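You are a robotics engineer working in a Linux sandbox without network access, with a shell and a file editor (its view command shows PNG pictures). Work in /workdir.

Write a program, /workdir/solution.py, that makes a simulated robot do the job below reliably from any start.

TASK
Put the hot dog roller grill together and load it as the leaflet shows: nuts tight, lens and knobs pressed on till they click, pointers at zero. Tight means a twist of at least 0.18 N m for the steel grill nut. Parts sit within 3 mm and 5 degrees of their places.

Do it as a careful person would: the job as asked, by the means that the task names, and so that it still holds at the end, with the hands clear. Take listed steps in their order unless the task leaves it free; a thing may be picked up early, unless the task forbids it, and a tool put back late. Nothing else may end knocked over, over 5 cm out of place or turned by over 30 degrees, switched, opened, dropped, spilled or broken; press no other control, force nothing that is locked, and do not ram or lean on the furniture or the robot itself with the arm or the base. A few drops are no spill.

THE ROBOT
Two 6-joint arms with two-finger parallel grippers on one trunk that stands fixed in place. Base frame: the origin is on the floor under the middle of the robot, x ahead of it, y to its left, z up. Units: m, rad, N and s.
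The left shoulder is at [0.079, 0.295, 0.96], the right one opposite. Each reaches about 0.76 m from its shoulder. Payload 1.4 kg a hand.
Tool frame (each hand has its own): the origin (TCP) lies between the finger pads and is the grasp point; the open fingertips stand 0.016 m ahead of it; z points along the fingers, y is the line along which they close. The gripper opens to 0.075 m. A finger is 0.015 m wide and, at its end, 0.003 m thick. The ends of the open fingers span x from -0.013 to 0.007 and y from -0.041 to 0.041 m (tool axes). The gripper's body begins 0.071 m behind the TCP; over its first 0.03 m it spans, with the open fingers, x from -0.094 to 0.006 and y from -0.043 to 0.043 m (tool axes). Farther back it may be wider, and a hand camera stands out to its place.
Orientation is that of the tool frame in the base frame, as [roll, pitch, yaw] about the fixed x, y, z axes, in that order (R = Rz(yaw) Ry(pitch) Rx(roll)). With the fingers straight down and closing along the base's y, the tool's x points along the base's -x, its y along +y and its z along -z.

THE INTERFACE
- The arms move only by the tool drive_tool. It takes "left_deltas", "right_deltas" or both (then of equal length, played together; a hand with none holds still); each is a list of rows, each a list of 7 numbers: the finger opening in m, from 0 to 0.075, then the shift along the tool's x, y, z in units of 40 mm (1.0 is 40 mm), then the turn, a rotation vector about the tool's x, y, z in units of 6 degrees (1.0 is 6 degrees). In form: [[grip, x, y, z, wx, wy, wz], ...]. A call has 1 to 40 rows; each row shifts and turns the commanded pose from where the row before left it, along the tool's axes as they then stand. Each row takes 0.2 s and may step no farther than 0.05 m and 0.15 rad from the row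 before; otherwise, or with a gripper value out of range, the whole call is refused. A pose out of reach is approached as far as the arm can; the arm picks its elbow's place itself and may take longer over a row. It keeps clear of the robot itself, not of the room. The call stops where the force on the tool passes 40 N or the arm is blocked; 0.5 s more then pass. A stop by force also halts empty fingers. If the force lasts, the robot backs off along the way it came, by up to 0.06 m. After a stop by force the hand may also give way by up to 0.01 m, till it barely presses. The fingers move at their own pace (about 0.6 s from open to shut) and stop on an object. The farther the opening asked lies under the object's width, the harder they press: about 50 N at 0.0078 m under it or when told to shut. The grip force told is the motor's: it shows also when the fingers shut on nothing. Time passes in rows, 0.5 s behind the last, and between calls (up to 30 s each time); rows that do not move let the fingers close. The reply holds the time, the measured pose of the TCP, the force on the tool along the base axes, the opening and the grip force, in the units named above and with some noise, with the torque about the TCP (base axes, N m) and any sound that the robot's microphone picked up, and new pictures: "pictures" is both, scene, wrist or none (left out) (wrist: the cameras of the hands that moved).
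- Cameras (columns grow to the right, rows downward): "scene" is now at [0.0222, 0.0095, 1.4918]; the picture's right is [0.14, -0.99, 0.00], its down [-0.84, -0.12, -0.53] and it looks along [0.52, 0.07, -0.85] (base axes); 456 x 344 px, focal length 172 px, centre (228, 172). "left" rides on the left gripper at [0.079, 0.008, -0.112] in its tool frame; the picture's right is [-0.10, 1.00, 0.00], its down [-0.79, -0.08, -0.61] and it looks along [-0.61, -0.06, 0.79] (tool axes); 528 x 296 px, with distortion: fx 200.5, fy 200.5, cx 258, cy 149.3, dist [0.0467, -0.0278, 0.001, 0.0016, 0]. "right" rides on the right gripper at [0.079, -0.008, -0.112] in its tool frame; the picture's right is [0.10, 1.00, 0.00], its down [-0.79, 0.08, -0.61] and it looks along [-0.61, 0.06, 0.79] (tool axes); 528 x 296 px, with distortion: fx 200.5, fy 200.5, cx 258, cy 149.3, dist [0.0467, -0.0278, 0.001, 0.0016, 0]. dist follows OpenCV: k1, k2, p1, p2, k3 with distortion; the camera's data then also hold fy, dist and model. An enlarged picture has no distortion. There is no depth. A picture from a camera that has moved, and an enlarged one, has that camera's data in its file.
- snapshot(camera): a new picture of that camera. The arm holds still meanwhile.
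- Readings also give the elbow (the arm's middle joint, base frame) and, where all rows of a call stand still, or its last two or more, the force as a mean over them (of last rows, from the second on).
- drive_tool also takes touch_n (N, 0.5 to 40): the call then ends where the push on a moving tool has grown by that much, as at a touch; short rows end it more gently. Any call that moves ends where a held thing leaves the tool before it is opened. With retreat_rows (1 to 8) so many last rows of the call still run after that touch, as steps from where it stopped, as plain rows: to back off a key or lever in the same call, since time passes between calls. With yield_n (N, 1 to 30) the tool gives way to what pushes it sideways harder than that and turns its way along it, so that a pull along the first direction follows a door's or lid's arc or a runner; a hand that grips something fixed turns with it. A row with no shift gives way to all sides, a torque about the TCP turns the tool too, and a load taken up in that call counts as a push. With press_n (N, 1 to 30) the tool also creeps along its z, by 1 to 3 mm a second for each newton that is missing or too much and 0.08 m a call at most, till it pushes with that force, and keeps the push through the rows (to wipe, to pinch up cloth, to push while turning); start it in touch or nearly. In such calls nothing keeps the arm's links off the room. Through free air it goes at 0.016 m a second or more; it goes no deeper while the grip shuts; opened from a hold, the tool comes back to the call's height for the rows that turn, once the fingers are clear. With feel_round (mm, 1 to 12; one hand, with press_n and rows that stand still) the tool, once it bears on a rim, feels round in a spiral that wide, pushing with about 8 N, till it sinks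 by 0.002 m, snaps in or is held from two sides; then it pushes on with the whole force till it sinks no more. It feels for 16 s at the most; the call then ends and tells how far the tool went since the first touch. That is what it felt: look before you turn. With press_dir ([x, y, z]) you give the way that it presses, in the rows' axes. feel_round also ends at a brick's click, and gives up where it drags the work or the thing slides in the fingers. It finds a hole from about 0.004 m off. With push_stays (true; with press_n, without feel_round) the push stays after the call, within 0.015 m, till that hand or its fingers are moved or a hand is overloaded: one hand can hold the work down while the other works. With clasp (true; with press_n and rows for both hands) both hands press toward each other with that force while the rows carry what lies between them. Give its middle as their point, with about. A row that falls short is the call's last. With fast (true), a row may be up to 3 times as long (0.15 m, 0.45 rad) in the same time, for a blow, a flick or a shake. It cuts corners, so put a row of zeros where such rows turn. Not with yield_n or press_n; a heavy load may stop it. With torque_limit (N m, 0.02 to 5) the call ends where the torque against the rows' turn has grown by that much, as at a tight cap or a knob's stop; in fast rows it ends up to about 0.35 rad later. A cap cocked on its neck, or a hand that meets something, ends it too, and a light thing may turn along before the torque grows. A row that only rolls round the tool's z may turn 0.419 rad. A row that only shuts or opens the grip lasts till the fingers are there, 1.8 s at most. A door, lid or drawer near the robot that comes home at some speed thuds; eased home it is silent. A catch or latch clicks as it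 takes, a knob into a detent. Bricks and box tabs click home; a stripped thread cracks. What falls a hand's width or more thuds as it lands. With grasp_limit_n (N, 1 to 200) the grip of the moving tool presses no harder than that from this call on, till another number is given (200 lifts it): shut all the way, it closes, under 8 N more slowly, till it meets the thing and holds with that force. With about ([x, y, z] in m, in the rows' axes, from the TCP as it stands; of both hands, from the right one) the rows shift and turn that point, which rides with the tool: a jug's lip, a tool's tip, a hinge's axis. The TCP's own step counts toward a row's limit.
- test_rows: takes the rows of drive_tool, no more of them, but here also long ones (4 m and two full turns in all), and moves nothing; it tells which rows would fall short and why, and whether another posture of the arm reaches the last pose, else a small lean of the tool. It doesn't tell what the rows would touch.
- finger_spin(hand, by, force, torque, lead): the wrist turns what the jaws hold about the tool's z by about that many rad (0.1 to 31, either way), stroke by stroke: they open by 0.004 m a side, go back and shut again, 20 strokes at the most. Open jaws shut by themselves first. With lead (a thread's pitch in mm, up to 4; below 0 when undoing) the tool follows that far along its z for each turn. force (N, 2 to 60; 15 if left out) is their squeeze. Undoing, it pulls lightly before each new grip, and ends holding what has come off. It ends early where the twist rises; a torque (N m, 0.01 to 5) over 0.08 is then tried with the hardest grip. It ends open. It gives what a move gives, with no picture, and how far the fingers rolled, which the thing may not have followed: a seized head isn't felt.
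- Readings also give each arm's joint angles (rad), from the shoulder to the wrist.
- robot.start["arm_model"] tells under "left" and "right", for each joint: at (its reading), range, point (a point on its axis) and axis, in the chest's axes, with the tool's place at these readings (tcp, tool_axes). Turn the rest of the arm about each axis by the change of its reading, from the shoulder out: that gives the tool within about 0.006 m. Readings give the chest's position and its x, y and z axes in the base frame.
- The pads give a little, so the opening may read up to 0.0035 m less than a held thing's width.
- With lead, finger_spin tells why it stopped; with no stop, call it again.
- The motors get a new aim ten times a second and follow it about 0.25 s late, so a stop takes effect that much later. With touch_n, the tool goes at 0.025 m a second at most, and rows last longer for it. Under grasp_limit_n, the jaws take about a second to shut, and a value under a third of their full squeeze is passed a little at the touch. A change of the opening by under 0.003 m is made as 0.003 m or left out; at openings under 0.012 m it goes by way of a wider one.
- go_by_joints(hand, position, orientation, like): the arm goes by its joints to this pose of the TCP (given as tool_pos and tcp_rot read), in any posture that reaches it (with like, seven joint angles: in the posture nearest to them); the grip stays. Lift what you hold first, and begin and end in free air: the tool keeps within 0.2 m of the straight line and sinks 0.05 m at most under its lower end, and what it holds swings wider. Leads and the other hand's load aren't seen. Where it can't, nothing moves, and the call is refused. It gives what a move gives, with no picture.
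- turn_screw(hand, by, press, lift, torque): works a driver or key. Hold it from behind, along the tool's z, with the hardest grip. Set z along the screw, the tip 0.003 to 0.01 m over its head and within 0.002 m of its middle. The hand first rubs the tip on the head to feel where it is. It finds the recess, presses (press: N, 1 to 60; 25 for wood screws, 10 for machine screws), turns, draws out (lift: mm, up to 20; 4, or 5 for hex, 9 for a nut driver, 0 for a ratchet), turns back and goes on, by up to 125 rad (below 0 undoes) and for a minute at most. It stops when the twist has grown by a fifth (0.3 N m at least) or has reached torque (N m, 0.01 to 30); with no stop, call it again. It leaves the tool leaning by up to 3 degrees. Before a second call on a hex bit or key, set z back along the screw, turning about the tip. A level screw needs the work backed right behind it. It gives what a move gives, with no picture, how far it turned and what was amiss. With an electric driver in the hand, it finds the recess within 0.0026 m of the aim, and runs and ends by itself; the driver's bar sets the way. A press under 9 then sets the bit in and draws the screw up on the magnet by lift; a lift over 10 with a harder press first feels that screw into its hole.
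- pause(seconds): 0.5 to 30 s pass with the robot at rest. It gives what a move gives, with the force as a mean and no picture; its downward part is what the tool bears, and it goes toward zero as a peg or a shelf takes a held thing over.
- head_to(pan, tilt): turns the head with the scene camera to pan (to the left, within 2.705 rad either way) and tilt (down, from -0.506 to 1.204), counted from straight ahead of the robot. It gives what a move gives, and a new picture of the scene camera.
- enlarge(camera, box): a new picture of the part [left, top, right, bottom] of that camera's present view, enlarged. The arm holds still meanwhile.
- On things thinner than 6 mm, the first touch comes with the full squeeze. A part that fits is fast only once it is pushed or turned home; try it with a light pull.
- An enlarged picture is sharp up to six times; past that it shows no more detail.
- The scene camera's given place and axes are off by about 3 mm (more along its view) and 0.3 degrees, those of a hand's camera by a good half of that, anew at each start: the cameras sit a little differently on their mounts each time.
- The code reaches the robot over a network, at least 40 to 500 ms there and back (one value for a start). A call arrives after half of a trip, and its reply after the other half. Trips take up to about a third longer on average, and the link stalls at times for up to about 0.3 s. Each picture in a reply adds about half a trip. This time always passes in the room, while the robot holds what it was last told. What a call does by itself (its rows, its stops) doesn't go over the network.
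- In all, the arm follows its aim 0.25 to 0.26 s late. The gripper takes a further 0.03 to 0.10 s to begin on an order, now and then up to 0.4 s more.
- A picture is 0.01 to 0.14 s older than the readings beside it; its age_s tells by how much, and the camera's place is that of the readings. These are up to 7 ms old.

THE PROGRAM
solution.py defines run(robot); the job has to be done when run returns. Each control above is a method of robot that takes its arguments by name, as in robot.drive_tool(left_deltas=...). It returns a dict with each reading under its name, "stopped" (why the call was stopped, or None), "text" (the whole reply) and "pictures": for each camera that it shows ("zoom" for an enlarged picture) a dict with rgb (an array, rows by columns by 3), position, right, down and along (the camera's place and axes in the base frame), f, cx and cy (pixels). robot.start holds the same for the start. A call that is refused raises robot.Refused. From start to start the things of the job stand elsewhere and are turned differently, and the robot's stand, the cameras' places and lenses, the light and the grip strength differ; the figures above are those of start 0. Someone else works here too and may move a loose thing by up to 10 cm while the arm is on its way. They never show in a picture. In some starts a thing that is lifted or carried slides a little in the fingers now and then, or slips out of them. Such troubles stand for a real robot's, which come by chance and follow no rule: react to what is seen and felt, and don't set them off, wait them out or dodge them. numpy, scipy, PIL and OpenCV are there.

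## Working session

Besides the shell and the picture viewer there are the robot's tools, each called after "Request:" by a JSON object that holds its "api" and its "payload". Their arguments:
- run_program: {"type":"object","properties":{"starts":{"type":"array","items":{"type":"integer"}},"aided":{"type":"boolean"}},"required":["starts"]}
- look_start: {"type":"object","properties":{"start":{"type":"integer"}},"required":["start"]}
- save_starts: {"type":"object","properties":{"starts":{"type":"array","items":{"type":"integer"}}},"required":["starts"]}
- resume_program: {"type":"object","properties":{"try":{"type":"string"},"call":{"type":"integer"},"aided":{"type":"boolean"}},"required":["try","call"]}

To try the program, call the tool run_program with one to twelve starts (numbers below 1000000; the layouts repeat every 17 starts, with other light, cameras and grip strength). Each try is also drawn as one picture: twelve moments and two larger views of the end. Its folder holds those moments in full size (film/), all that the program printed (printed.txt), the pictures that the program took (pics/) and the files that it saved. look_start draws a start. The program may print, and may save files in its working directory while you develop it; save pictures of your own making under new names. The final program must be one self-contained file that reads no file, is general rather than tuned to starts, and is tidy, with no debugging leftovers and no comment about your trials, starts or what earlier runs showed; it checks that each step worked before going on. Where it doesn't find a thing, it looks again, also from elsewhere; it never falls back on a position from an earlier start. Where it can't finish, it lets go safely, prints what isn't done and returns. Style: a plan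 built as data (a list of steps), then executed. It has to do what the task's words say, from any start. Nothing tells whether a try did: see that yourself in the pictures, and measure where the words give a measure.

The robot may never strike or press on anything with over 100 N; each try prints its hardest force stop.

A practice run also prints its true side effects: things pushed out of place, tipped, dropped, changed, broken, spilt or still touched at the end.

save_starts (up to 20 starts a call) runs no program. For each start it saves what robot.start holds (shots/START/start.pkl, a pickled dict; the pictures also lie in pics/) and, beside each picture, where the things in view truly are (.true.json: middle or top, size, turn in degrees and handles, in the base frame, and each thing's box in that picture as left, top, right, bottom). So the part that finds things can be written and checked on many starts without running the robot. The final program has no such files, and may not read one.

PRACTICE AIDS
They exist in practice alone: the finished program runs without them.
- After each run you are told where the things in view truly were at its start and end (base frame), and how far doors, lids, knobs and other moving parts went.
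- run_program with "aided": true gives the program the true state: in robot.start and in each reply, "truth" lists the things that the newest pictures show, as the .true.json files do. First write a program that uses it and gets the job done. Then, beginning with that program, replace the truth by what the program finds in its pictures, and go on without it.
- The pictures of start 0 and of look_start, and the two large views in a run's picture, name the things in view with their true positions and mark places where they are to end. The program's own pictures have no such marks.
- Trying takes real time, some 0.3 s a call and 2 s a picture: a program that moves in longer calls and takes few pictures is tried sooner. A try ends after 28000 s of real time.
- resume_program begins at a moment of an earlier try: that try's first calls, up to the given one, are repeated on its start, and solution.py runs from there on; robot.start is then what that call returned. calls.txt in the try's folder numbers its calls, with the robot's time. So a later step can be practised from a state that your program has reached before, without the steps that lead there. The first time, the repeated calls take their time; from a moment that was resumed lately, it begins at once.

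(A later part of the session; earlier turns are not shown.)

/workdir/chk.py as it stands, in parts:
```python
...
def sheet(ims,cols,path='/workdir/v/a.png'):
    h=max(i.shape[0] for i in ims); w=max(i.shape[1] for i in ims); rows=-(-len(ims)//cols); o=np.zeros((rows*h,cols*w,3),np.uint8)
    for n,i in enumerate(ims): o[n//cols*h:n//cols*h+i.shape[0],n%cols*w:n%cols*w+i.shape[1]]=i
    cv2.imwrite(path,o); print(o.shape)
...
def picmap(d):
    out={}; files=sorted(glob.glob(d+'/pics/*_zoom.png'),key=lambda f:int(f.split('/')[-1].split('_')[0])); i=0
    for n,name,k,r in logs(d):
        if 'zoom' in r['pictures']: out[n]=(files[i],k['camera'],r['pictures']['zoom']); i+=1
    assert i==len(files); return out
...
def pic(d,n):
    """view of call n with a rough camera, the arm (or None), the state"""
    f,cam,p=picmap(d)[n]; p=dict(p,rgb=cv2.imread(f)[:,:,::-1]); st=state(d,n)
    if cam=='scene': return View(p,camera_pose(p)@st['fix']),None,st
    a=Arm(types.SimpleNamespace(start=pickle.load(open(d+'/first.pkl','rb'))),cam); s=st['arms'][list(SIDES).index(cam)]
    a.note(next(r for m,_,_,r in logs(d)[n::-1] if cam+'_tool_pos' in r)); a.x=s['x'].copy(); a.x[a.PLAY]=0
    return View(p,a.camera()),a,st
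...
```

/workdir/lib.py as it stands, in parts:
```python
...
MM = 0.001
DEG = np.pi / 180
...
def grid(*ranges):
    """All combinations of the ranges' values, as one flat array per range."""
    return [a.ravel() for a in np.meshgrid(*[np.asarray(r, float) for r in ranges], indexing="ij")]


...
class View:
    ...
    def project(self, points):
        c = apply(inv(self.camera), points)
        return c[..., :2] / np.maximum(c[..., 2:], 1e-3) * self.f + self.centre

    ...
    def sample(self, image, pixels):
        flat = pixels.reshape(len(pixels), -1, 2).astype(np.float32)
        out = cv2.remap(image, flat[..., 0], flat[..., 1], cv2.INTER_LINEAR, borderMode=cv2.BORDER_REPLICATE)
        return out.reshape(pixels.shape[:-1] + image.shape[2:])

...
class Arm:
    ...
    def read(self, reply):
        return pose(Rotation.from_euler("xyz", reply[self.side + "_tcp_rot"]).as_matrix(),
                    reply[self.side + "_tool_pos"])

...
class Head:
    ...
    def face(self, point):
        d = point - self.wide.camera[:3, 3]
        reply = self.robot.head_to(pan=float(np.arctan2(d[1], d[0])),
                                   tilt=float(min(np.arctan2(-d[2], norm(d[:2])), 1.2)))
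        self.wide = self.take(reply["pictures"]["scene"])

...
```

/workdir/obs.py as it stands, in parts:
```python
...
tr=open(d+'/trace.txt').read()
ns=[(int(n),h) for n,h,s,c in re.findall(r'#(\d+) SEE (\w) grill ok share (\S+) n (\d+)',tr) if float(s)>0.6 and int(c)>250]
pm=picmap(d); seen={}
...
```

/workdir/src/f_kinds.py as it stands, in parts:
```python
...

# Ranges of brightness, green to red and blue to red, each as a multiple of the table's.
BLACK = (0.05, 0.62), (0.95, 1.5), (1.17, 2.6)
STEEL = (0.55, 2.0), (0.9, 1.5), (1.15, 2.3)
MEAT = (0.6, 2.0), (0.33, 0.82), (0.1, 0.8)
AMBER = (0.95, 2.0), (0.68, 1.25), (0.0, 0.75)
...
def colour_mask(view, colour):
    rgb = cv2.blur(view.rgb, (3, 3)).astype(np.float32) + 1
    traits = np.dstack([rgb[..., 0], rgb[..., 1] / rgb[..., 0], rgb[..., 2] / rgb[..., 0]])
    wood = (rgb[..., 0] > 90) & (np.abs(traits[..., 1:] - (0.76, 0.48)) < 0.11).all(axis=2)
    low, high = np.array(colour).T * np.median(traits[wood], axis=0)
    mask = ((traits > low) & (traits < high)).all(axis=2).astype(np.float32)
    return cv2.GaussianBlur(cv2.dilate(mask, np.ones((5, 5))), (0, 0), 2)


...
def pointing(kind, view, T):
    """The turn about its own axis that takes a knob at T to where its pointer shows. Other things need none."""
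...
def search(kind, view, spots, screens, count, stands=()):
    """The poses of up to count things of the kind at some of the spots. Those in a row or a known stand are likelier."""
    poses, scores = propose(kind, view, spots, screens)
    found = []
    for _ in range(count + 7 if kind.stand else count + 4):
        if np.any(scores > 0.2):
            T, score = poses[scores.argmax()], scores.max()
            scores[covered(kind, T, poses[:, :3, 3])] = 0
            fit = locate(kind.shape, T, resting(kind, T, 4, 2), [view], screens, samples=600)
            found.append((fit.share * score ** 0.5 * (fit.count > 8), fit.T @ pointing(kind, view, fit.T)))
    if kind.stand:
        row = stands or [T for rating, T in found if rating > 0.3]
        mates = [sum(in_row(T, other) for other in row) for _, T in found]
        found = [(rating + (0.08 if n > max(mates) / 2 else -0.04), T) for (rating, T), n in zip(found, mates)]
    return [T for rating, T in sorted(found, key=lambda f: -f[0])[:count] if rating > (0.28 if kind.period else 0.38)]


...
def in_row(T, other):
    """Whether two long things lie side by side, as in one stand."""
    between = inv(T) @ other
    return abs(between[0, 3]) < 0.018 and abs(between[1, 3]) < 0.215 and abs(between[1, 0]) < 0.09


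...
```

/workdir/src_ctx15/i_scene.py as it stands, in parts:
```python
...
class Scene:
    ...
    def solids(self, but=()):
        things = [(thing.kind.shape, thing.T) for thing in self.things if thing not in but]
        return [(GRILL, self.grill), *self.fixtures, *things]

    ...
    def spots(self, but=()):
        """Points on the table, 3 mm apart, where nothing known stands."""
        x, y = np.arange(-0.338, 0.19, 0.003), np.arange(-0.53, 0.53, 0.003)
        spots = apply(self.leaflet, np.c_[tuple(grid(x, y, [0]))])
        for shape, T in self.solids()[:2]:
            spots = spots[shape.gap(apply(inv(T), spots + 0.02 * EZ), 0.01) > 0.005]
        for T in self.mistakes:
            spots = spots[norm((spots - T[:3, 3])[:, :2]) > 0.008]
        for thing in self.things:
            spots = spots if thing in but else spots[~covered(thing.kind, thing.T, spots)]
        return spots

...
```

View /workdir/v/a.png

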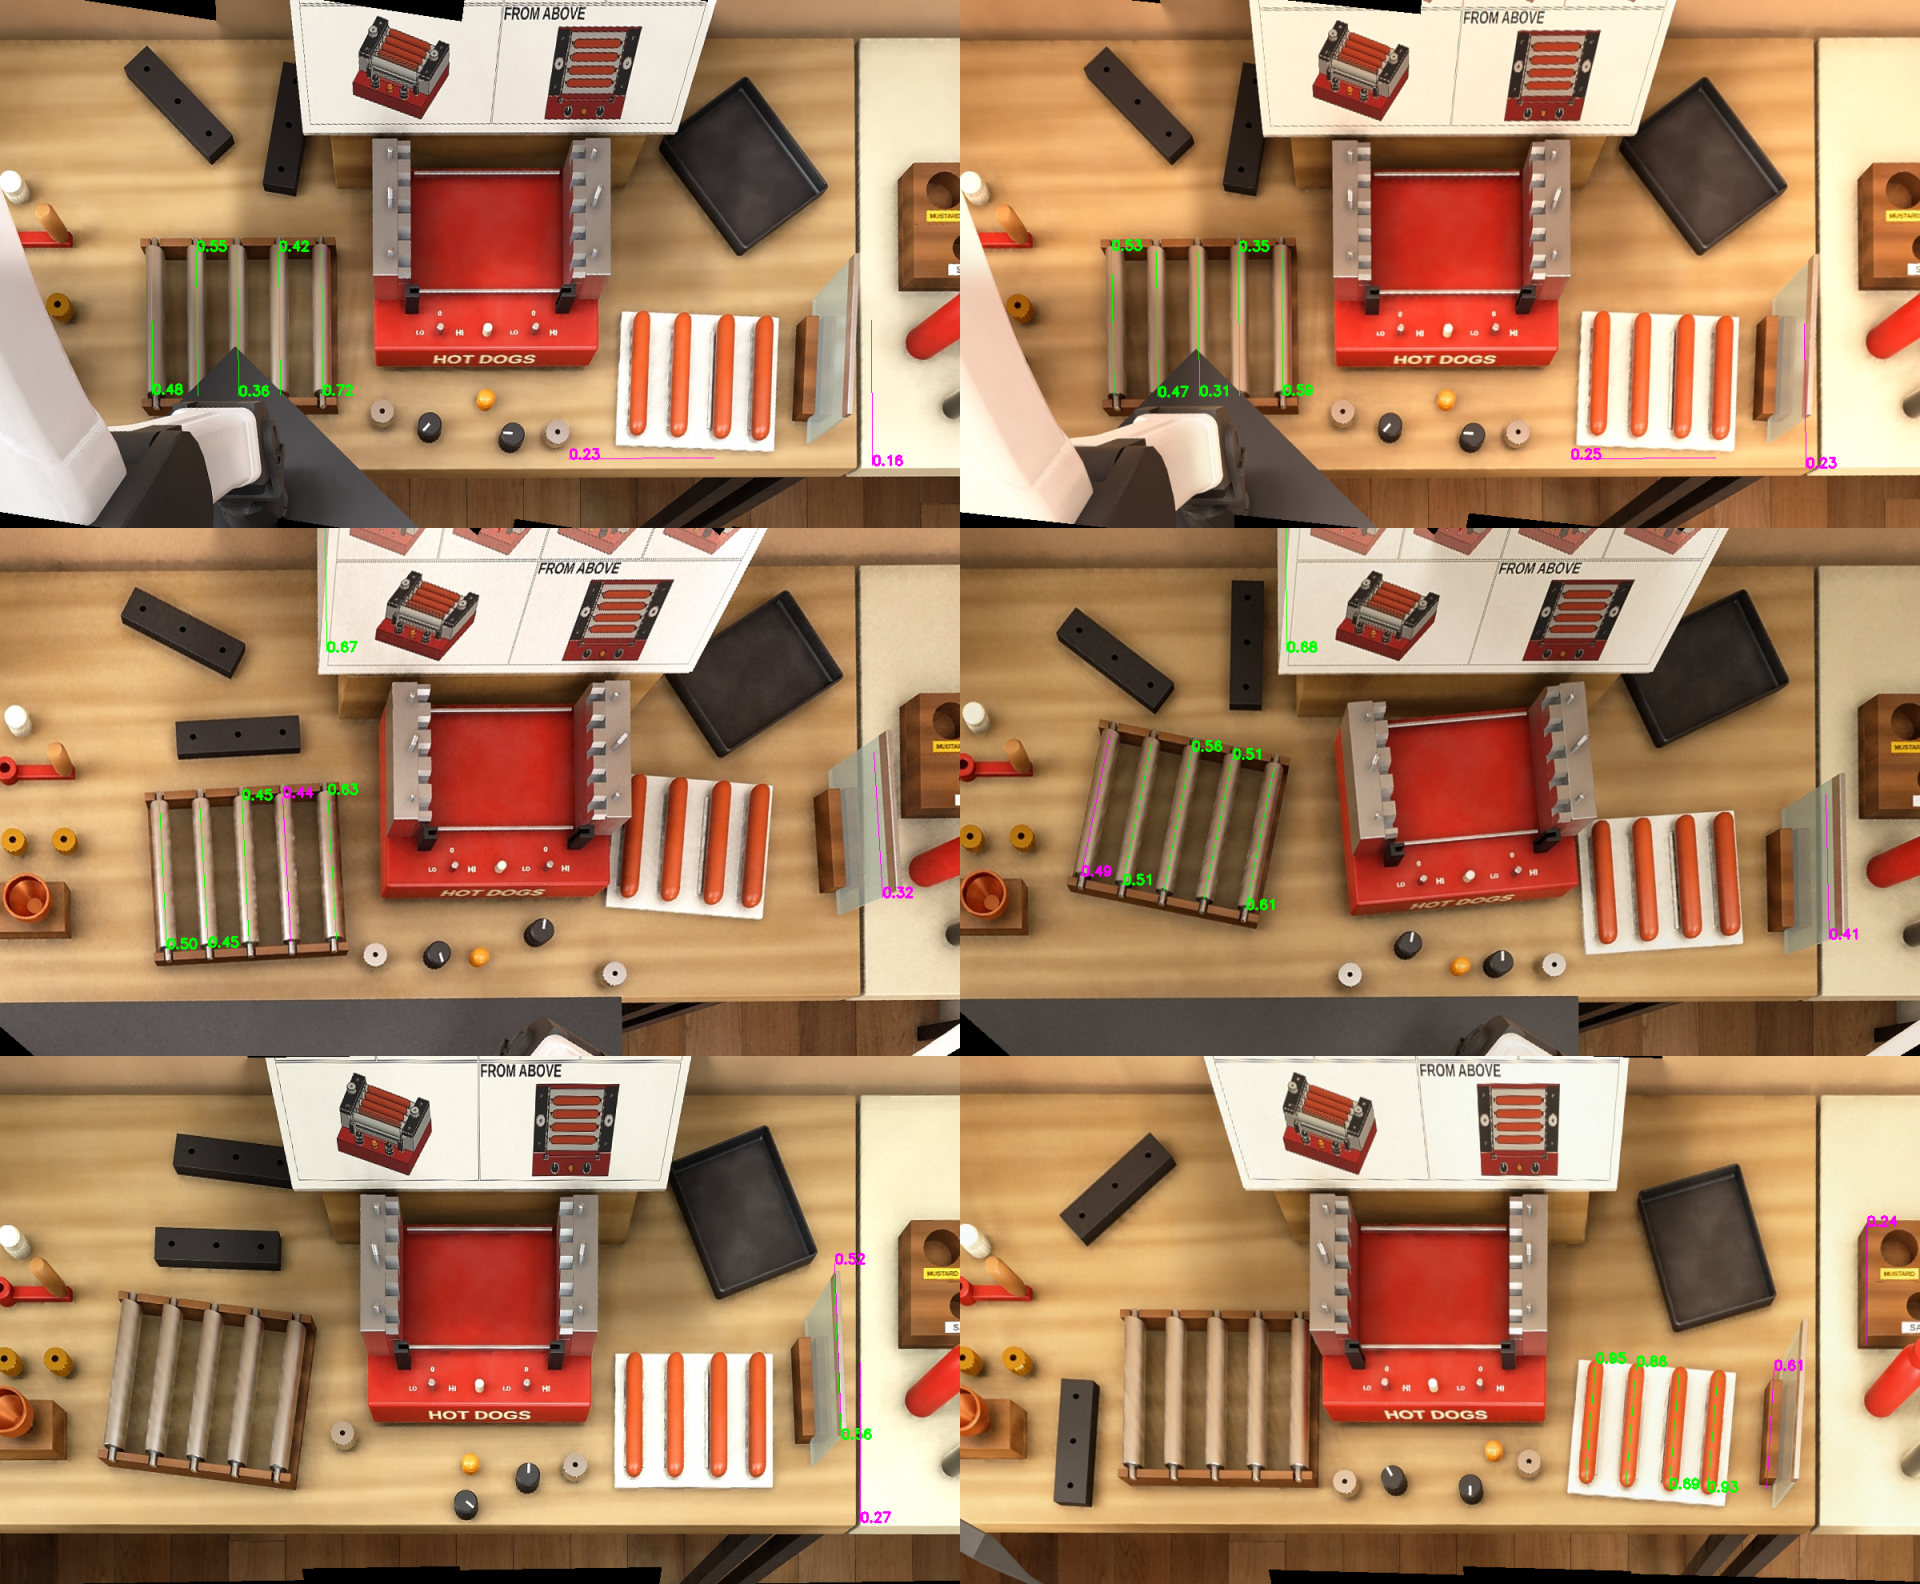

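```bash
cd /workdir; grep -n "def neighbours_shape" -A8 src/c_kit.py; cat > /tmp/e1.py <<'E'
import sys; sys.path.insert(0,'/tmp'); from ed import sub
sub('f_kinds.py','MEAT = (0.6, 2.0), (0.33, 0.82), (0.1, 0.8)','MEAT = (0.85, 2.0), (0.4, 0.82), (0.1, 0.8)')
sub('f_kinds.py','''            found.append((fit.share * score ** 0.5 * (fit.count > 8), fit.T @ pointing(kind, view, fit.T)))
    if kind.stand:
        row = stands or [T for rating, T in found if rating > 0.3]
        mates = [sum(in_row(T, other) for other in row) for _, T in found]
        found = [(rating + (0.08 if n > max(mates) / 2 else -0.04), T) for (rating, T), n in zip(found, mates)]
''','''            shown = np.clip((fit.count - 4) / (0.6 * kind.face[0]), 0, 1)
            found.append((fit.share * shown * score ** 0.5, fit.T @ pointing(kind, view, fit.T)))
    if kind.stand:
        row, apart = stands or [T for rating, T in found if rating > 0.2], 0.3 if count > 1 else 0.04
        mates = [sum(in_row(T, other) for other in row) for _, T in found]
        found = [(rating + (0.08 if n > max(mates) / 2 else -apart), T) for (rating, T), n in zip(found, mates)]
''')
sub('i_scene.py','''        for shape, T in self.solids()[:2]:
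            spots = spots[shape''','''        for shape, T in self.solids()[:3]:
            spots = spots[shape''')
E
python3 /tmp/e1.py; sh mklib.sh; python3 svdraw.py 2:roller 70:roller 5:roller 49:roller 56:roller 53:roller
```

```text
115:def neighbours_shape():
116-    """The room left to whatever stands beside the work, in the leaflet's frame."""
117-    return Shape().box((-370, 190), (520, 900), (0, 110), False).box((-370, 190), (-900, -510), (0, 170), False)
118-
119-
120-def rack_shape():
121-    """The piece of the rack under one roller, in the roller's frame."""
122-    s = Shape().box((-89, 89), (-25, 25), (-20, -14), False)
123-    for j in SIGNS:
```

View /workdir/v/a.png

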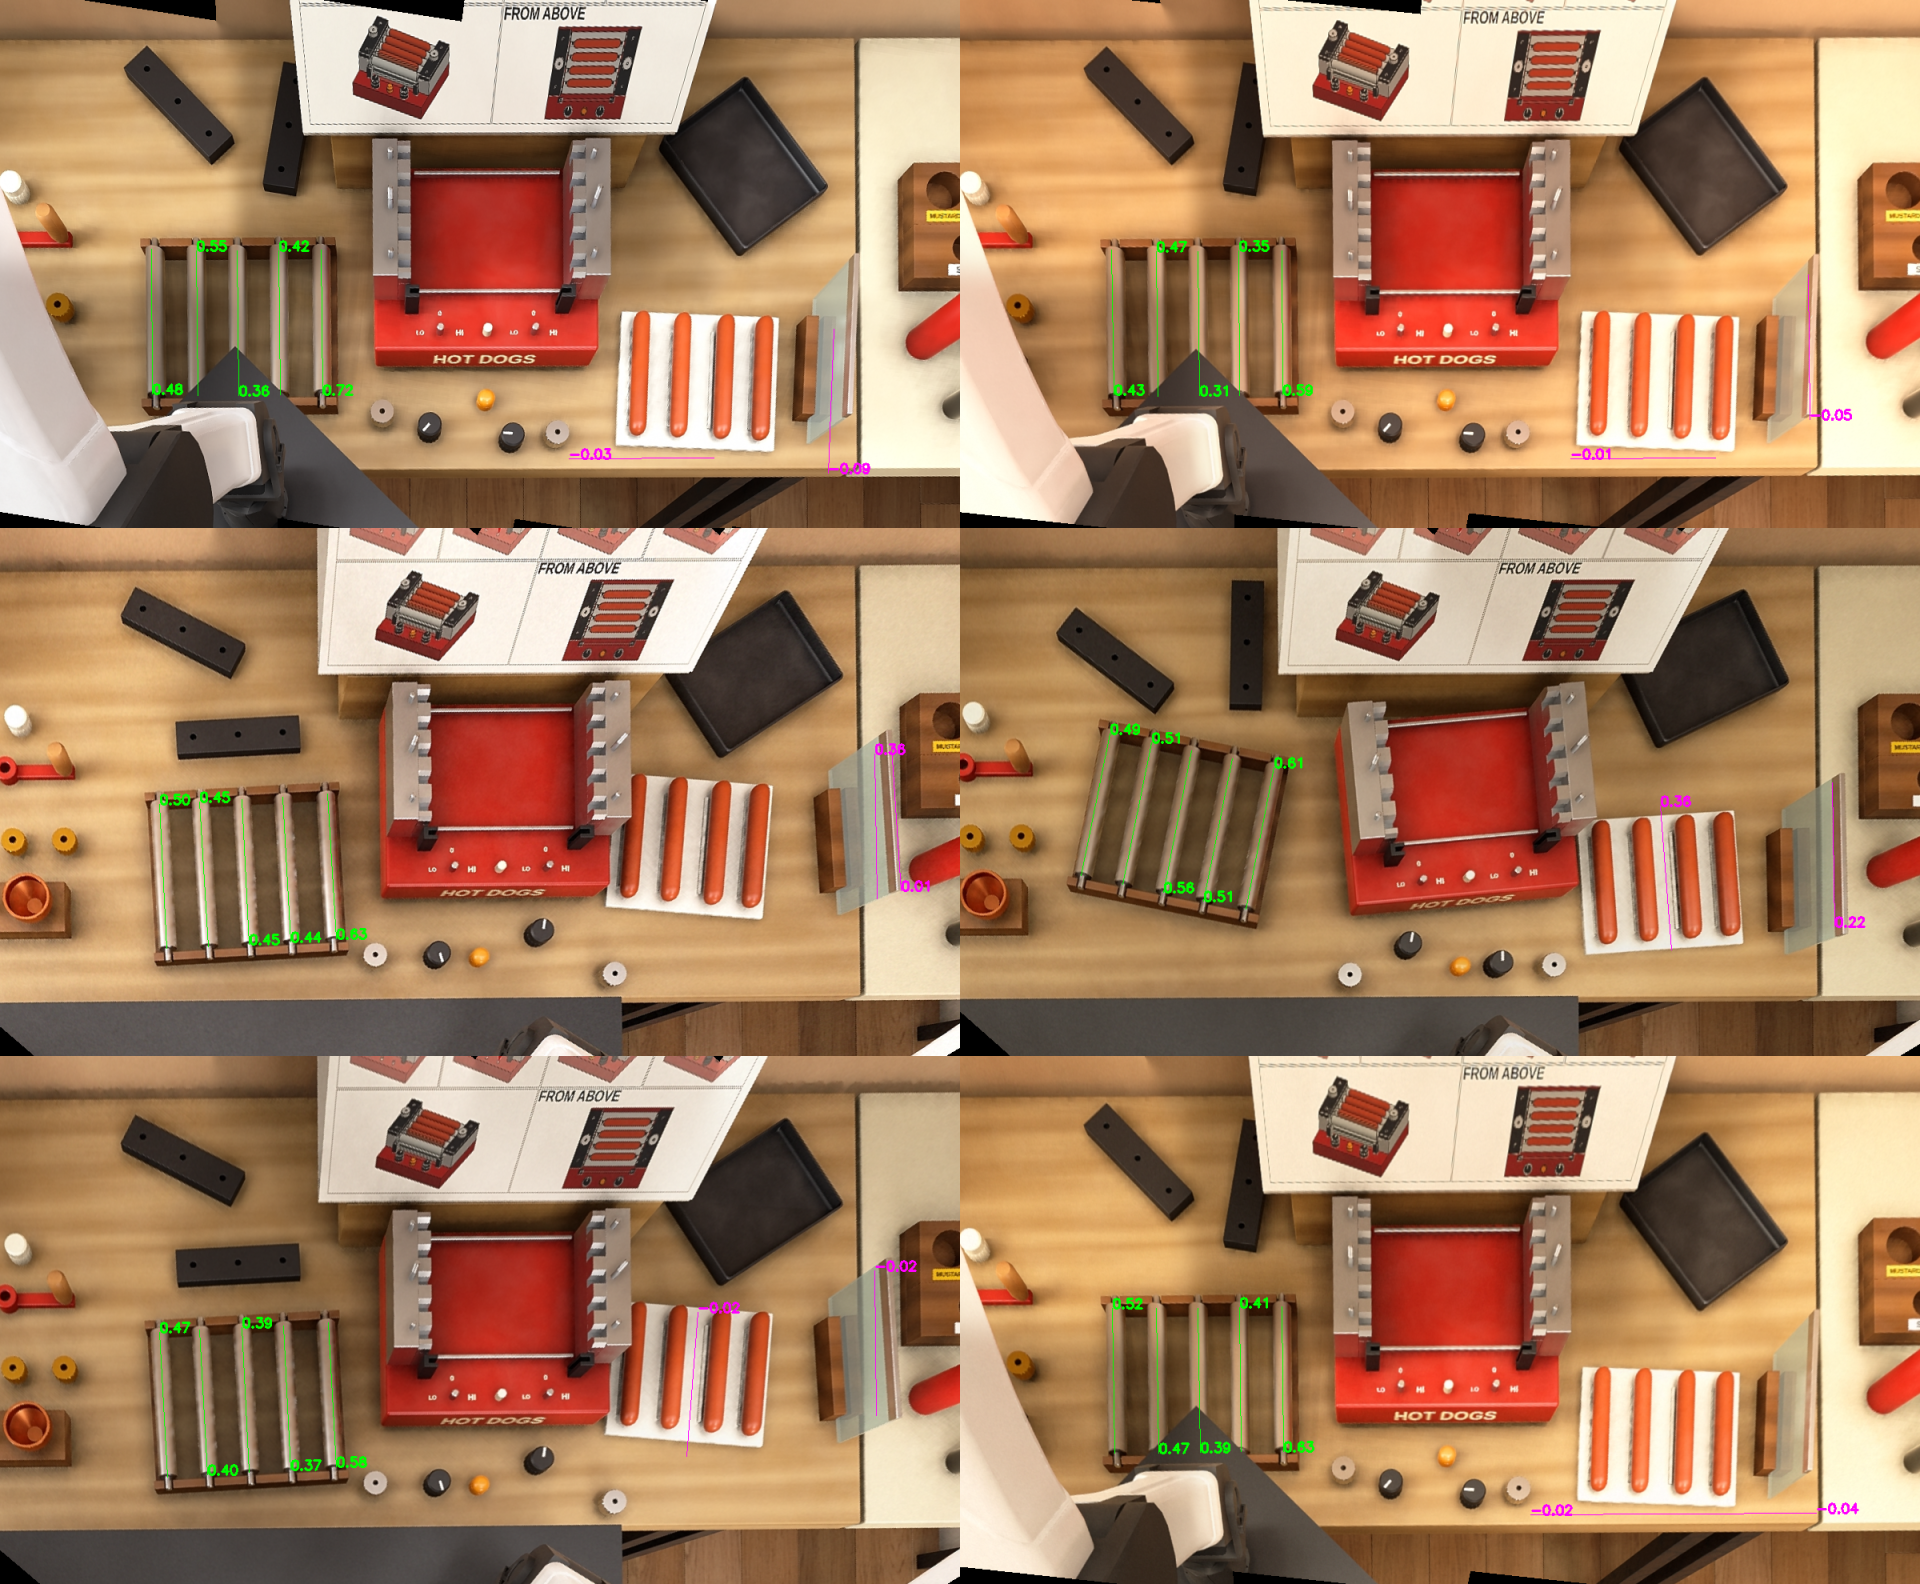

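```bash
cd /workdir; python3 - <<'E'
import sys; sys.path.insert(0,'/tmp'); from ed import sub
sub('f_kinds.py','n > max(mates) / 2','n > 0.7 * max(mates)')
E
sh mklib.sh; cat exp/e18.py; grep -n -i "inspect\|find_lie\|novel\|dropp\|DROP\|truth" runs/035_start10/trace.txt | cut -c1-200 | head -40
```

```text
traced(Job,'find_on_grill',lambda j,t:f'{t.kind.name} '+show(j,t.T))
_nov=novelties
def novelties(view,before,spots,screens):
    r=_nov(view,before,spots,screens); im=view.rgb[:,:,::-1].copy()
    for i,s in enumerate(r): cv2.circle(im,tuple(view.project(s+0.012*EZ).astype(int).tolist()),14-2*i,(0,255,0),1)
    cv2.imwrite(f'n_{LOG[0].n:04d}.jpg',np.hstack([before.rgb[:,:,::-1],im])); log(N(),'  novelties',[F(s*1e3,0) for s in r]); return r
def drop_test(job,robot,step,x,y,yaw):
    sc=job.scene; kind=step.kind; job.thing=job.before=None; sc.vain=[]; checkpoint(job,kind.name.replace(' ','_')); log(N(),'== DROP TEST',kind.name,f't {LOG[0].t:.0f}')
    for k in range(4):
        try: arm=job.fetch(kind,shifted(job.home(step),step.drop*MM*EZ)); break
        except Trouble as e: say('trouble',e); job.recover(None)
    else: return
    thing=arm.held
    for tip,turned in itertools.product((0,-15,-30,-45),(yaw,-yaw,0)):
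        goal=job.goal_for(arm,H(job,x,y,132)@turn(EY,tip*DEG)@turn(EZ,(step.place[3]+turned)*DEG))
        if goal is not None: break
    else: say('no place'); job.lay_aside(arm); return
    job.travel_to(arm,goal@inv(arm.in_hand())); say('drop',kind.name,show(job,arm.load()))
    arm.held=None; thing.T=arm.tool()@arm.in_hand(); arm.jaws(kind.width*MM+0.02)
    others=[t for t in sc.things if t.kind is kind and t is not thing and not t.placed]
    for t in others: t.placed=True
    job.recover(None); checkpoint(job,'dropped')
    for k in range(5):
        try:
            arm=job.fetch(kind,shifted(job.home(step),step.drop*MM*EZ)); say('GOT IT',kind.name,k,f't {LOG[0].t:.0f}'); t=arm.held
            if kind is ROLLER: job.put(step)
            else: job.lay_aside(arm,True); t.placed=True
            break
        except (Trouble,robot.Refused) as e:
            say('trouble',kind.name,e)
            if 'to be seen' in str(e): break
            with suppress(Trouble,robot.Refused): job.recover(None)
    for t in others: t.placed=False
def run(robot):
    robot=Rec(robot); job=begin(robot); job.survey(); sc=job.scene
    say([sum(t.kind is k for t in sc.things) for k in KINDS]); plan={s.name:s for s in make_plan()}
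    s=which(robot) or 0; say('start',s)
    tests={10:[('left nut',-55,-45,0),('lens',10,20,0),('wiener 1',20,0,35)],
           11:[('left knob',-65,25,0),('left nut',0,-30,0),('left axle cover',20,40,25)],
           14:[('lens',-62,-25,0),('left knob',25,30,0),('wiener 1',-50,20,15)],
           13:[('left nut',-70,30,0),('right knob',-20,-40,0),('lens',40,0,0)]}.get(s,[('lens',10,20,0),('wiener 1',20,0,35)])
    try:
        for i in range(1,6):
            if i==5 and s in (10,13): drop_test(job,robot,plan['roller 5'],0,20,20)
            else: job.carry_out(plan[f'roller {i}'])
        for name,x,y,yaw in tests:
            try: drop_test(job,robot,plan[name],x,y,yaw)
            except (Trouble,robot.Refused) as e: say('TROUBLE',name,e); job.thing and job.recover(None)
    finally:
        job.withdraw(); checkpoint(job,'end'); hsnap(job,'end',padded(H(job,0,0,60)[:3,3],0.16)); print(f'END t {LOG[0].t:.0f} cpu {time.process_time():.0f}')
139:#137 == DROP TEST roller t 183
150:#146 !! drop roller [-1.5 22.5 132.0] yaw -69.6
151:#146 == drop roller [-1.5 22.5 132.0] yaw -69.6
161:#154   novelties ['[537 107 819]', '[573 -19 825]', '[561 38 825]', '[540 95 786]', '[594 -49 828]']
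195:#181 == DROP TEST nut t 243
207:#191 !! drop nut [-60.0 -45.1 131.0] yaw -30.6
208:#191 == drop nut [-60.0 -45.1 131.0] yaw -30.6
216:#196   novelties ['[522 140 825]', '[589 -79 825]', '[600 -46 828]', '[531 104 825]', '[600 -10 828]']
217:#196 >> inspect nut [522 140 825]
221:#200 << inspect False tip 0 [522 140 825]
222:#200 >> inspect nut [589 -79 825]
237:#215 << inspect True tip 69 [575 -60 830]
252:#222   novelties ['[522 140 825]', '[576 -58 825]', '[531 104 825]', '[603 -31 825]', '[619 -82 825]']
253:#222 >> inspect nut [522 140 825]
257:#226 << inspect True tip 89 [524 100 854]
276:#238   novelties ['[522 140 825]', '[589 -79 825]', '[600 -46 828]', '[531 104 825]', '[633 -34 825]']
277:#238 >> inspect nut [522 140 825]
281:#242 << inspect True tip 89 [517 100 848]
295:#248   novelties ['[522 140 825]', '[576 -58 825]', '[603 -22 825]', '[531 104 825]', '[619 -82 825]']
296:#248 >> inspect nut [522 140 825]
300:#252 << inspect True tip 54 [512 103 853]
320:#265   novelties ['[522 140 825]', '[589 -79 825]', '[600 -46 828]', '[531 104 825]', '[600 -10 828]']
321:#265 >> inspect nut [522 140 825]
325:#269 << inspect False tip 0 [522 140 825]
326:#269 >> inspect nut [589 -79 825]
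333:#276 << inspect True tip 69 [575 -59 830]
347:#282   novelties ['[522 140 825]', '[589 -79 825]', '[600 -46 828]', '[531 104 825]', '[633 -34 825]']
348:#282 >> inspect nut [522 140 825]
352:#286 << inspect True tip 53 [505 103 832]
353:#286 == DROP TEST lens t 630
368:#300 !! drop lens [9.9 16.4 137.7] yaw -20.6
369:#300 == drop lens [9.9 16.4 137.7] yaw -20.6
378:#306   novelties ['[573 35 825]', '[582 71 819]', '[615 83 822]', '[645 107 825]', '[609 44 822]']
379:#306 >> inspect lens [573 35 825]
383:#310 << inspect True tip 129 [588 38 836]
421:#335   novelties ['[576 68 825]', '[612 77 819]', '[540 50 828]', '[642 101 825]', '[537 8 828]']
422:#335 >> inspect lens [576 68 825]
428:#342 << inspect True tip 109 [581 88 829]
448:#356   novelties ['[576 68 825]', '[612 77 819]', '[540 50 828]', '[642 101 825]', '[537 8 828]']
449:#356 >> inspect lens [576 68 825]
```

```bash
cd /workdir; cat exp/common.py | head -150; ls runs/035_start10 | head -30; cat chk.py
```

```text
def which(robot):
    import glob
    for f in glob.glob('/workdir/shots/*/start.pkl'):
        s=pickle.load(open(f,'rb'))
        if norm(np.subtract(s['left_tool_pos'],robot.start['left_tool_pos']))+norm(s['pictures']['scene']['position']-np.array(robot.start['pictures']['scene']['position']))<0.0015: return int(f.split('/')[-2])
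def snap(job,arm,name,pts):
    v=arm.view(pts); cv2.imwrite(f'z_{LOG[0].n:04d}_{name}.jpg',v.rgb[:,:,::-1]); return v
def hsnap(job,name,pts):
    v=job.head.view(pts); cv2.imwrite(f'z_{LOG[0].n:04d}_{name}.jpg',v.rgb[:,:,::-1]); return v
def traced(cls,name,before=None,after=None):
    f=getattr(cls,name)
    def g(self,*a,**k):
        if before: log(N(),'>>',name,before(self,*a,**k))
        r=f(self,*a,**k)
        if after: log(N(),'<<',name,after(self,r,*a,**k))
        return r
    setattr(cls,name,g)
def tilt(T): return np.arccos(-T[2,2])/DEG
traced(Job,'pick',lambda j,g,*a:f'{g.thing.kind.name} {g.arm.side} cost {g.cost:.1f} hold {F(g.hold[:3,3]*1e3,0)} tilt {tilt(g.hold):.0f} lean {lean(g.tool):.0f} '+show(j,g.thing.T))
traced(Job,'pull',lambda j,p:f'{p.thing.kind.name} {p.arm.side} cost {p.cost:.1f} tilt {tilt(p.start):.0f} push {p.push} '+show(j,p.thing.T)+' way '+F(p.way*1e3,0)+' to '+show(j,p.end),lambda j,r,p:show(j,p.thing.T))
traced(Job,'relay',lambda j,r:f'{r.first.thing.kind.name} {r.first.arm.side}->{r.second.arm.side if r.second else None} cost {r.cost:.1f} tip {np.arccos(r.first.thing.T[2,2])/DEG:.0f} -> {np.arccos((r.tool@inv(r.first.hold))[2,2])/DEG:.0f} tilts {tilt(r.first.tool):.0f} {tilt(r.tool):.0f} to '+show(j,r.tool@inv(r.first.hold)))
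traced(Job,'find_again',lambda j,t:f'{t.kind.name} '+show(j,t.T))
traced(Job,'lower',None,lambda j,r,arm,*a:f'{r} '+show(j,arm.load()))
traced(Job,"recover",lambda j,keep:keep.name if keep else None)
_measure=Job.measure
def measure(self,thing,home,views,sc):
    try: return _measure(self,thing,home,views,sc)
    finally:
        fit=LAST['fit']; prior,cov=LAST['prior'],LAST['cov']
        if views[-1] is not None:
            for i,v in enumerate(views): overlay(v,thing.kind.shape,fit.T,sc,f'{LOG[0].n:04d}_check{i} {fit.share:.2f}')
            log(N(),'<< check',thing.kind.name,f'share {fit.share:.2f} n {fit.count} off',F(offset(prior,fit.T)*U),'sd',F(np.sqrt(np.diag(fit.covariance))*U,2),show(self,fit.T))
            for v in views: v.maps={}
            pickle.dump((thing.kind.name,prior,cov,[({k:x for k,x in v.__dict__.items() if k not in('image','screens')},[(sh.__dict__,T,m) for sh,T,m in v.screens]) for v in views],self.scene.grill,[(t.kind.name,t.T) for t in self.scene.things if t is not thing],[(sh.__dict__,T,m) for sh,T,m in sc[:1]],None),open(f'chk_{LOG[0].n:04d}.pkl','wb'))
Job.measure=measure
traced(Job,'centre',lambda j,s,t:t.kind.name)
traced(Job,'look_down',lambda j,t,h:t.kind.name)
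traced(Job,'take_hold',lambda j,g:f'{g.thing.kind.name} {g.arm.side}')
_over=Job.overview
def overview(self,*a):
    try: return _over(self,*a)
    finally: fit=LAST['fit']; log(N(),'OVER',f'share {fit.share:.2f} n {fit.count} off',F(offset(LAST['prior'],fit.T)*U))
Job.overview=overview
_follow=Arm.follow
def follow(self,o,poses,*a,**k):
    r=_follow(self,o,poses,*a,**k); log(N(),'  fo',self.side[0],len(poses),'miss',F(r*U),'F',F(self.force),'M',F(self.moment,2),f'w {self.width*1e3:.1f} f {self.squeeze:.0f} t {LOG[0].t:.0f}'); return r
Arm.follow=follow
_tw=Arm.twist_about
def tw(self,p): r=_tw(self,p); log(N(),f'  twist {r:.2f} yaw {heading(self.tool())/DEG:.1f}'); return r
Arm.twist_about=tw
traced(Job,'lay_aside',lambda j,*a,**k:'')
traced(Job,'wring',lambda j,*a:'',lambda j,r,*a:r)
traced(Job,'press',lambda j,*a:'')
traced(Job,'sight',None,lambda j,r,k,*a:f'{k.name} '+(show(j,r.T) if r else 'none'))
_print=print
def print(*a,**k):
    if k: return _print(*a,**k)
    _print(N(),*a); log(N(),'!!',*a)
def go(job,steps):
    fails=0
    try:
        for step in steps:
            checkpoint(job,step.name.replace(' ','_')); log(N(),'== STEP',step.name,f't {LOG[0].t:.0f} cpu {time.process_time():.0f}')
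            try: job.carry_out(step)
            except Trouble as e:
                print('GAVE UP',step.name,e); fails+=1
                if fails>1 or any(a.held for a in job.arms): break
                for t in job.scene.things:
                    if t.astray: t.astray,t.placed=False,True
    finally:
        job.withdraw(); checkpoint(job,'end'); hsnap(job,'end',padded(H(job,0,0,60)[:3,3],0.16)); print(f'END t {LOG[0].t:.0f} cpu {time.process_time():.0f}')
_pointing=pointing
def pointing(kind,view,T):
    r=_pointing(kind,view,T)
    if kind is KNOB:
        log(N(),f'  pointing {heading(r)/DEG:.1f}')
        c=view.project(apply(T,(0,0,.022))); s=norm(view.project(apply(T,(0.016,0,.022)))-c)+norm(view.project(apply(T,(0,0.016,.022)))-c)
        im=view.rgb[:,:,::-1].copy()
        for u,v in view.project(apply(T@r,[(x,0,.022) for x in (0,.013,.015)])): cv2.circle(im,(int(round(u)),int(round(v))),1,(0,255,0),-1)
        im=im[max(int(c[1]-s),0):max(int(c[1]+s),1),max(int(c[0]-s),0):max(int(c[0]+s),1)]
        if im.size: cv2.imwrite(f'p_{LOG[0].n:04d}.jpg',im)
    return r
_realign=Arm.realign
def realign(self):
    a=offset(self.reading,self.aim)*U; was=self.adrift; t=LOG[0].t; _realign(self); log(N(),' REALIGN',self.side[0],was,self.adrift,F(a),'->',F(offset(self.reading,self.aim)*U),f'{LOG[0].t-t:.1f}s')
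Arm.realign=realign
_rest=Arm.come_to_rest
def rest(self):
    n,b=LOG[0].n,self.reading; _rest(self)
    if LOG[0].n>n: log(N(),'  rest',self.side[0],LOG[0].n-n,f'q3 {self.q[2]/DEG:.0f} moved',F((offset(b,self.reading)*U)[:3]))
Arm.come_to_rest=rest

traced(Job,'feel_middle',lambda j,*a:'',lambda j,r,arm,*a:f'{r} '+show(j,arm.load()))
traced(Job,'inspect',lambda j,t:f'{t.kind.name} '+F(t.T[:3,3]*1e3,0),lambda j,r,t:f'{t in j.scene.things} tip {np.arccos(t.T[2,2])/DEG:.0f} '+F(t.T[:3,3]*1e3,0))
_find_lie=find_lie
def find_lie(kind,spot,views,screens):
    f=_find_lie(kind,spot,views,screens); log(N(),f'  lie share {f.share:.2f} n {f.count} tip {np.arccos(f.T[2,2])/DEG:.0f}')
    for i,v in enumerate(views): overlay(v,kind.shape,f.T,screens,f'{LOG[0].n:04d}_lie{i} {f.share:.2f}')
    return f
calls.txt
chk_0053.pkl
chk_0080.pkl
chk_0111.pkl
chk_0137.pkl
chk_0181.pkl
film
film.png
first.pkl
log.pkl
n_0154.jpg
n_0196.jpg
n_0222.jpg
n_0238.jpg
n_0248.jpg
n_0265.jpg
n_0282.jpg
n_0306.jpg
n_0335.jpg
n_0356.jpg
n_0375.jpg
n_0390.jpg
n_0415.jpg
o_0017_fingers.jpg
o_0018_grill.jpg
o_0019_grill.jpg
o_0021_grill.jpg
o_0023_grill.jpg
o_0025_roller.jpg
o_0032_roller.jpg
"""helpers to look at saved check views"""
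import sys,types,pickle,glob,numpy as np,cv2
S=types.ModuleType('sol'); sys.modules['sol']=S; exec(compile(open('/workdir/lib.py').read(),'lib.py','exec'),S.__dict__)
globals().update({k:v for k,v in S.__dict__.items() if not k.startswith('__')})
np.set_printoptions(precision=2,suppress=True,linewidth=200); U=np.array([1e3]*3+[57.3]*3); K={k.name:k for k in KINDS}
def mkshape(sd): s=Shape(); s.__dict__.update(sd); return s
def load(path):
    name,prior,cov,vs,grill,things,tool,width=pickle.load(open(path,'rb')); views=[]
    for d,scr in vs:
        v=View(dict(rgb=d['rgb'],f=d['f'],cx=d['centre'][0]+.5,cy=d['centre'][1]+.5),d['camera'])
        for sd,T,m in scr: s=Shape(); s.__dict__.update(sd); v.screens.append((s,T,m))
        views.append(v)
    first=[(hand_shape(width),tool,2*MM)] if width is not None else [] if len(vs)==1 else [(mkshape(tool[0][0]),*tool[0][1:])]
    screens=first+[(GRILL,grill,.5*MM)]+[(K[n].shape,T,.5*MM) for n,T in things]
    return types.SimpleNamespace(kind=K[name],prior=prior,cov=cov,views=views,grill=grill,screens=screens,tool=tool,width=width,things=things)
def draw(v,items,box=None,s=2.,gamma=.6,spacing=6):
    im=(255*(v.rgb[:,:,::-1]/255.)**gamma).astype(np.uint8); im=cv2.resize(im,None,fx=s,fy=s,interpolation=cv2.INTER_CUBIC)
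    for (shape,T,scr),col in zip(items,[(0,255,0),(255,255,0),(255,0,255)]):
        P=v.visible(shape,T,scr,spacing)[0]
        for u,w in (v.project(apply(T,P))+0.5)*s-0.5: cv2.circle(im,(int(round(u*4)),int(round(w*4))),3,col,-1,cv2.LINE_AA,2)
    if box is not None: im=im[int(max(box[1],0)*s):int(box[3]*s),int(max(box[0],0)*s):int(box[2]*s)]
    return im
def around(v,p,r): c=v.project(np.array(p)); return [c[0]-r,c[1]-r,c[0]+r,c[1]+r]
def sheet(ims,cols,path='/workdir/v/a.png'):
    h=max(i.shape[0] for i in ims); w=max(i.shape[1] for i in ims); rows=-(-len(ims)//cols); o=np.zeros((rows*h,cols*w,3),np.uint8)
    for n,i in enumerate(ims): o[n//cols*h:n//cols*h+i.shape[0],n%cols*w:n%cols*w+i.shape[1]]=i
    cv2.imwrite(path,o); print(o.shape)
import json,functools
@functools.lru_cache(None)
def logs(d):
    f=open(d+'/log.pkl','rb'); L=[]
    try:
        while True: L.append(pickle.load(f))
    except EOFError: return L
@functools.lru_cache(None)
def picmap(d):
    out={}; files=sorted(glob.glob(d+'/pics/*_zoom.png'),key=lambda f:int(f.split('/')[-1].split('_')[0])); i=0
    for n,name,k,r in logs(d):
        if 'zoom' in r['pictures']: out[n]=(files[i],k['camera'],r['pictures']['zoom']); i+=1
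    assert i==len(files); return out
def state(d,n):
    fs=sorted(glob.glob(d+'/state_*.pkl'),key=lambda f:int(f.split('state_')[1].split('_')[0])); f=next((f for f in fs if int(f.split('state_')[1].split('_')[0])>=n),fs[-1]); return pickle.load(open(f,'rb'))
def pic(d,n):
    """view of call n with a rough camera, the arm (or None), the state"""
    f,cam,p=picmap(d)[n]; p=dict(p,rgb=cv2.imread(f)[:,:,::-1]); st=state(d,n)
    if cam=='scene': return View(p,camera_pose(p)@st['fix']),None,st
    a=Arm(types.SimpleNamespace(start=pickle.load(open(d+'/first.pkl','rb'))),cam); s=st['arms'][list(SIDES).index(cam)]
    a.note(next(r for m,_,_,r in logs(d)[n::-1] if cam+'_tool_pos' in r)); a.x=s['x'].copy(); a.x[a.PLAY]=0
    return View(p,a.camera()),a,st
def anchor(v,st,screens,cov=spread(4,.8)):
    f=locate(GRILL,st['grill'],cov,[v],screens,enough=.9); v.camera=st['grill']@inv(f.T)@v.camera; return f.share
def rel(G,T): L=inv(G)@T; return np.r_[L[:3,3]*1e3,Rotation.from_matrix(L[:3,:3]).as_euler('xyz',degrees=True)]
```

```bash
cd /workdir; python3 - <<'E'
import sys; sys.path.insert(0,'/tmp'); from ed import sub
sub('f_kinds.py','''    low, high = np.array(colour).T * np.median(traits[wood], axis=0)
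''','''    low, high = np.array(colour).T * np.median(np.r_[traits[wood], [TABLE_COLOUR]], axis=0)
''')
sub('f_kinds.py','''np.abs(traits[..., 1:] - (0.76, 0.48)) < 0.11''','''np.abs(traits - TABLE_COLOUR)[..., 1:] < 0.11''')
sub('f_kinds.py','''# Ranges of brightness, green to red and blue to red, each as a multiple of the table's.
''','''# Brightness, green to red and blue to red: of the table, and the ranges of the parts as multiples of that.
TABLE_COLOUR = 185, 0.76, 0.48
''')
E
sh mklib.sh; cat > t1.py <<'E'
from fallfit import *
import re
ims=[]
for tr in sorted(glob.glob('runs/03[0-5]_*/trace.txt')+glob.glob('runs/02[6-9]_*/trace.txt')):
    d='/workdir/'+tr[:-10]; L=open(tr).read().split('\n'); name=None; cnt=0
    for i,l in enumerate(L):
        m=re.search(r'>> inspect (\w+)',l)
        if m: name=m[1]
        m=re.search(r'#(\d+) << inspect True tip (\d+) \[(.*)\]',l)
        if m and cnt<7:
            cnt+=1
            n=int(m[1]); p=np.array(m[3].split(),float)*MM; sh=re.search(r'share (\S+) n (\d+)',L[i-1]); kind=K[name]; M=picmap(d)
            ns=[k for k in range(n,n-12,-1) if k in M and M[k][1]!='scene'][:2]; ts=[]
            for k in ns:
                v,a,st=pic(d,k); mk=colour_mask(v,kind.colour); pts=p+np.c_[tuple(grid((-.005,0,.005),(-.005,0,.005),[0.011*np.cos(int(m[2])*DEG)]))]
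                ts.append(float(v.sample(mk,v.project(pts)).mean()))
            c=v.project(pts[4]); im=cv2.getRectSubPix(v.rgb[...,::-1].copy(),(200,200),tuple(map(float,c))); im=cv2.resize(im,(150,150))
            cv2.putText(im,f'{name} {sh[1] if sh else "?"}',(2,14),0,.5,(0,255,0),2); cv2.putText(im,f'{ts[0]:.2f} {ts[1]:.2f}',(2,144),0,.5,(0,255,0),2); ims.append(im)
sheet(ims,12)
E
python3 t1.py
```

```text
(900, 1800, 3)
```

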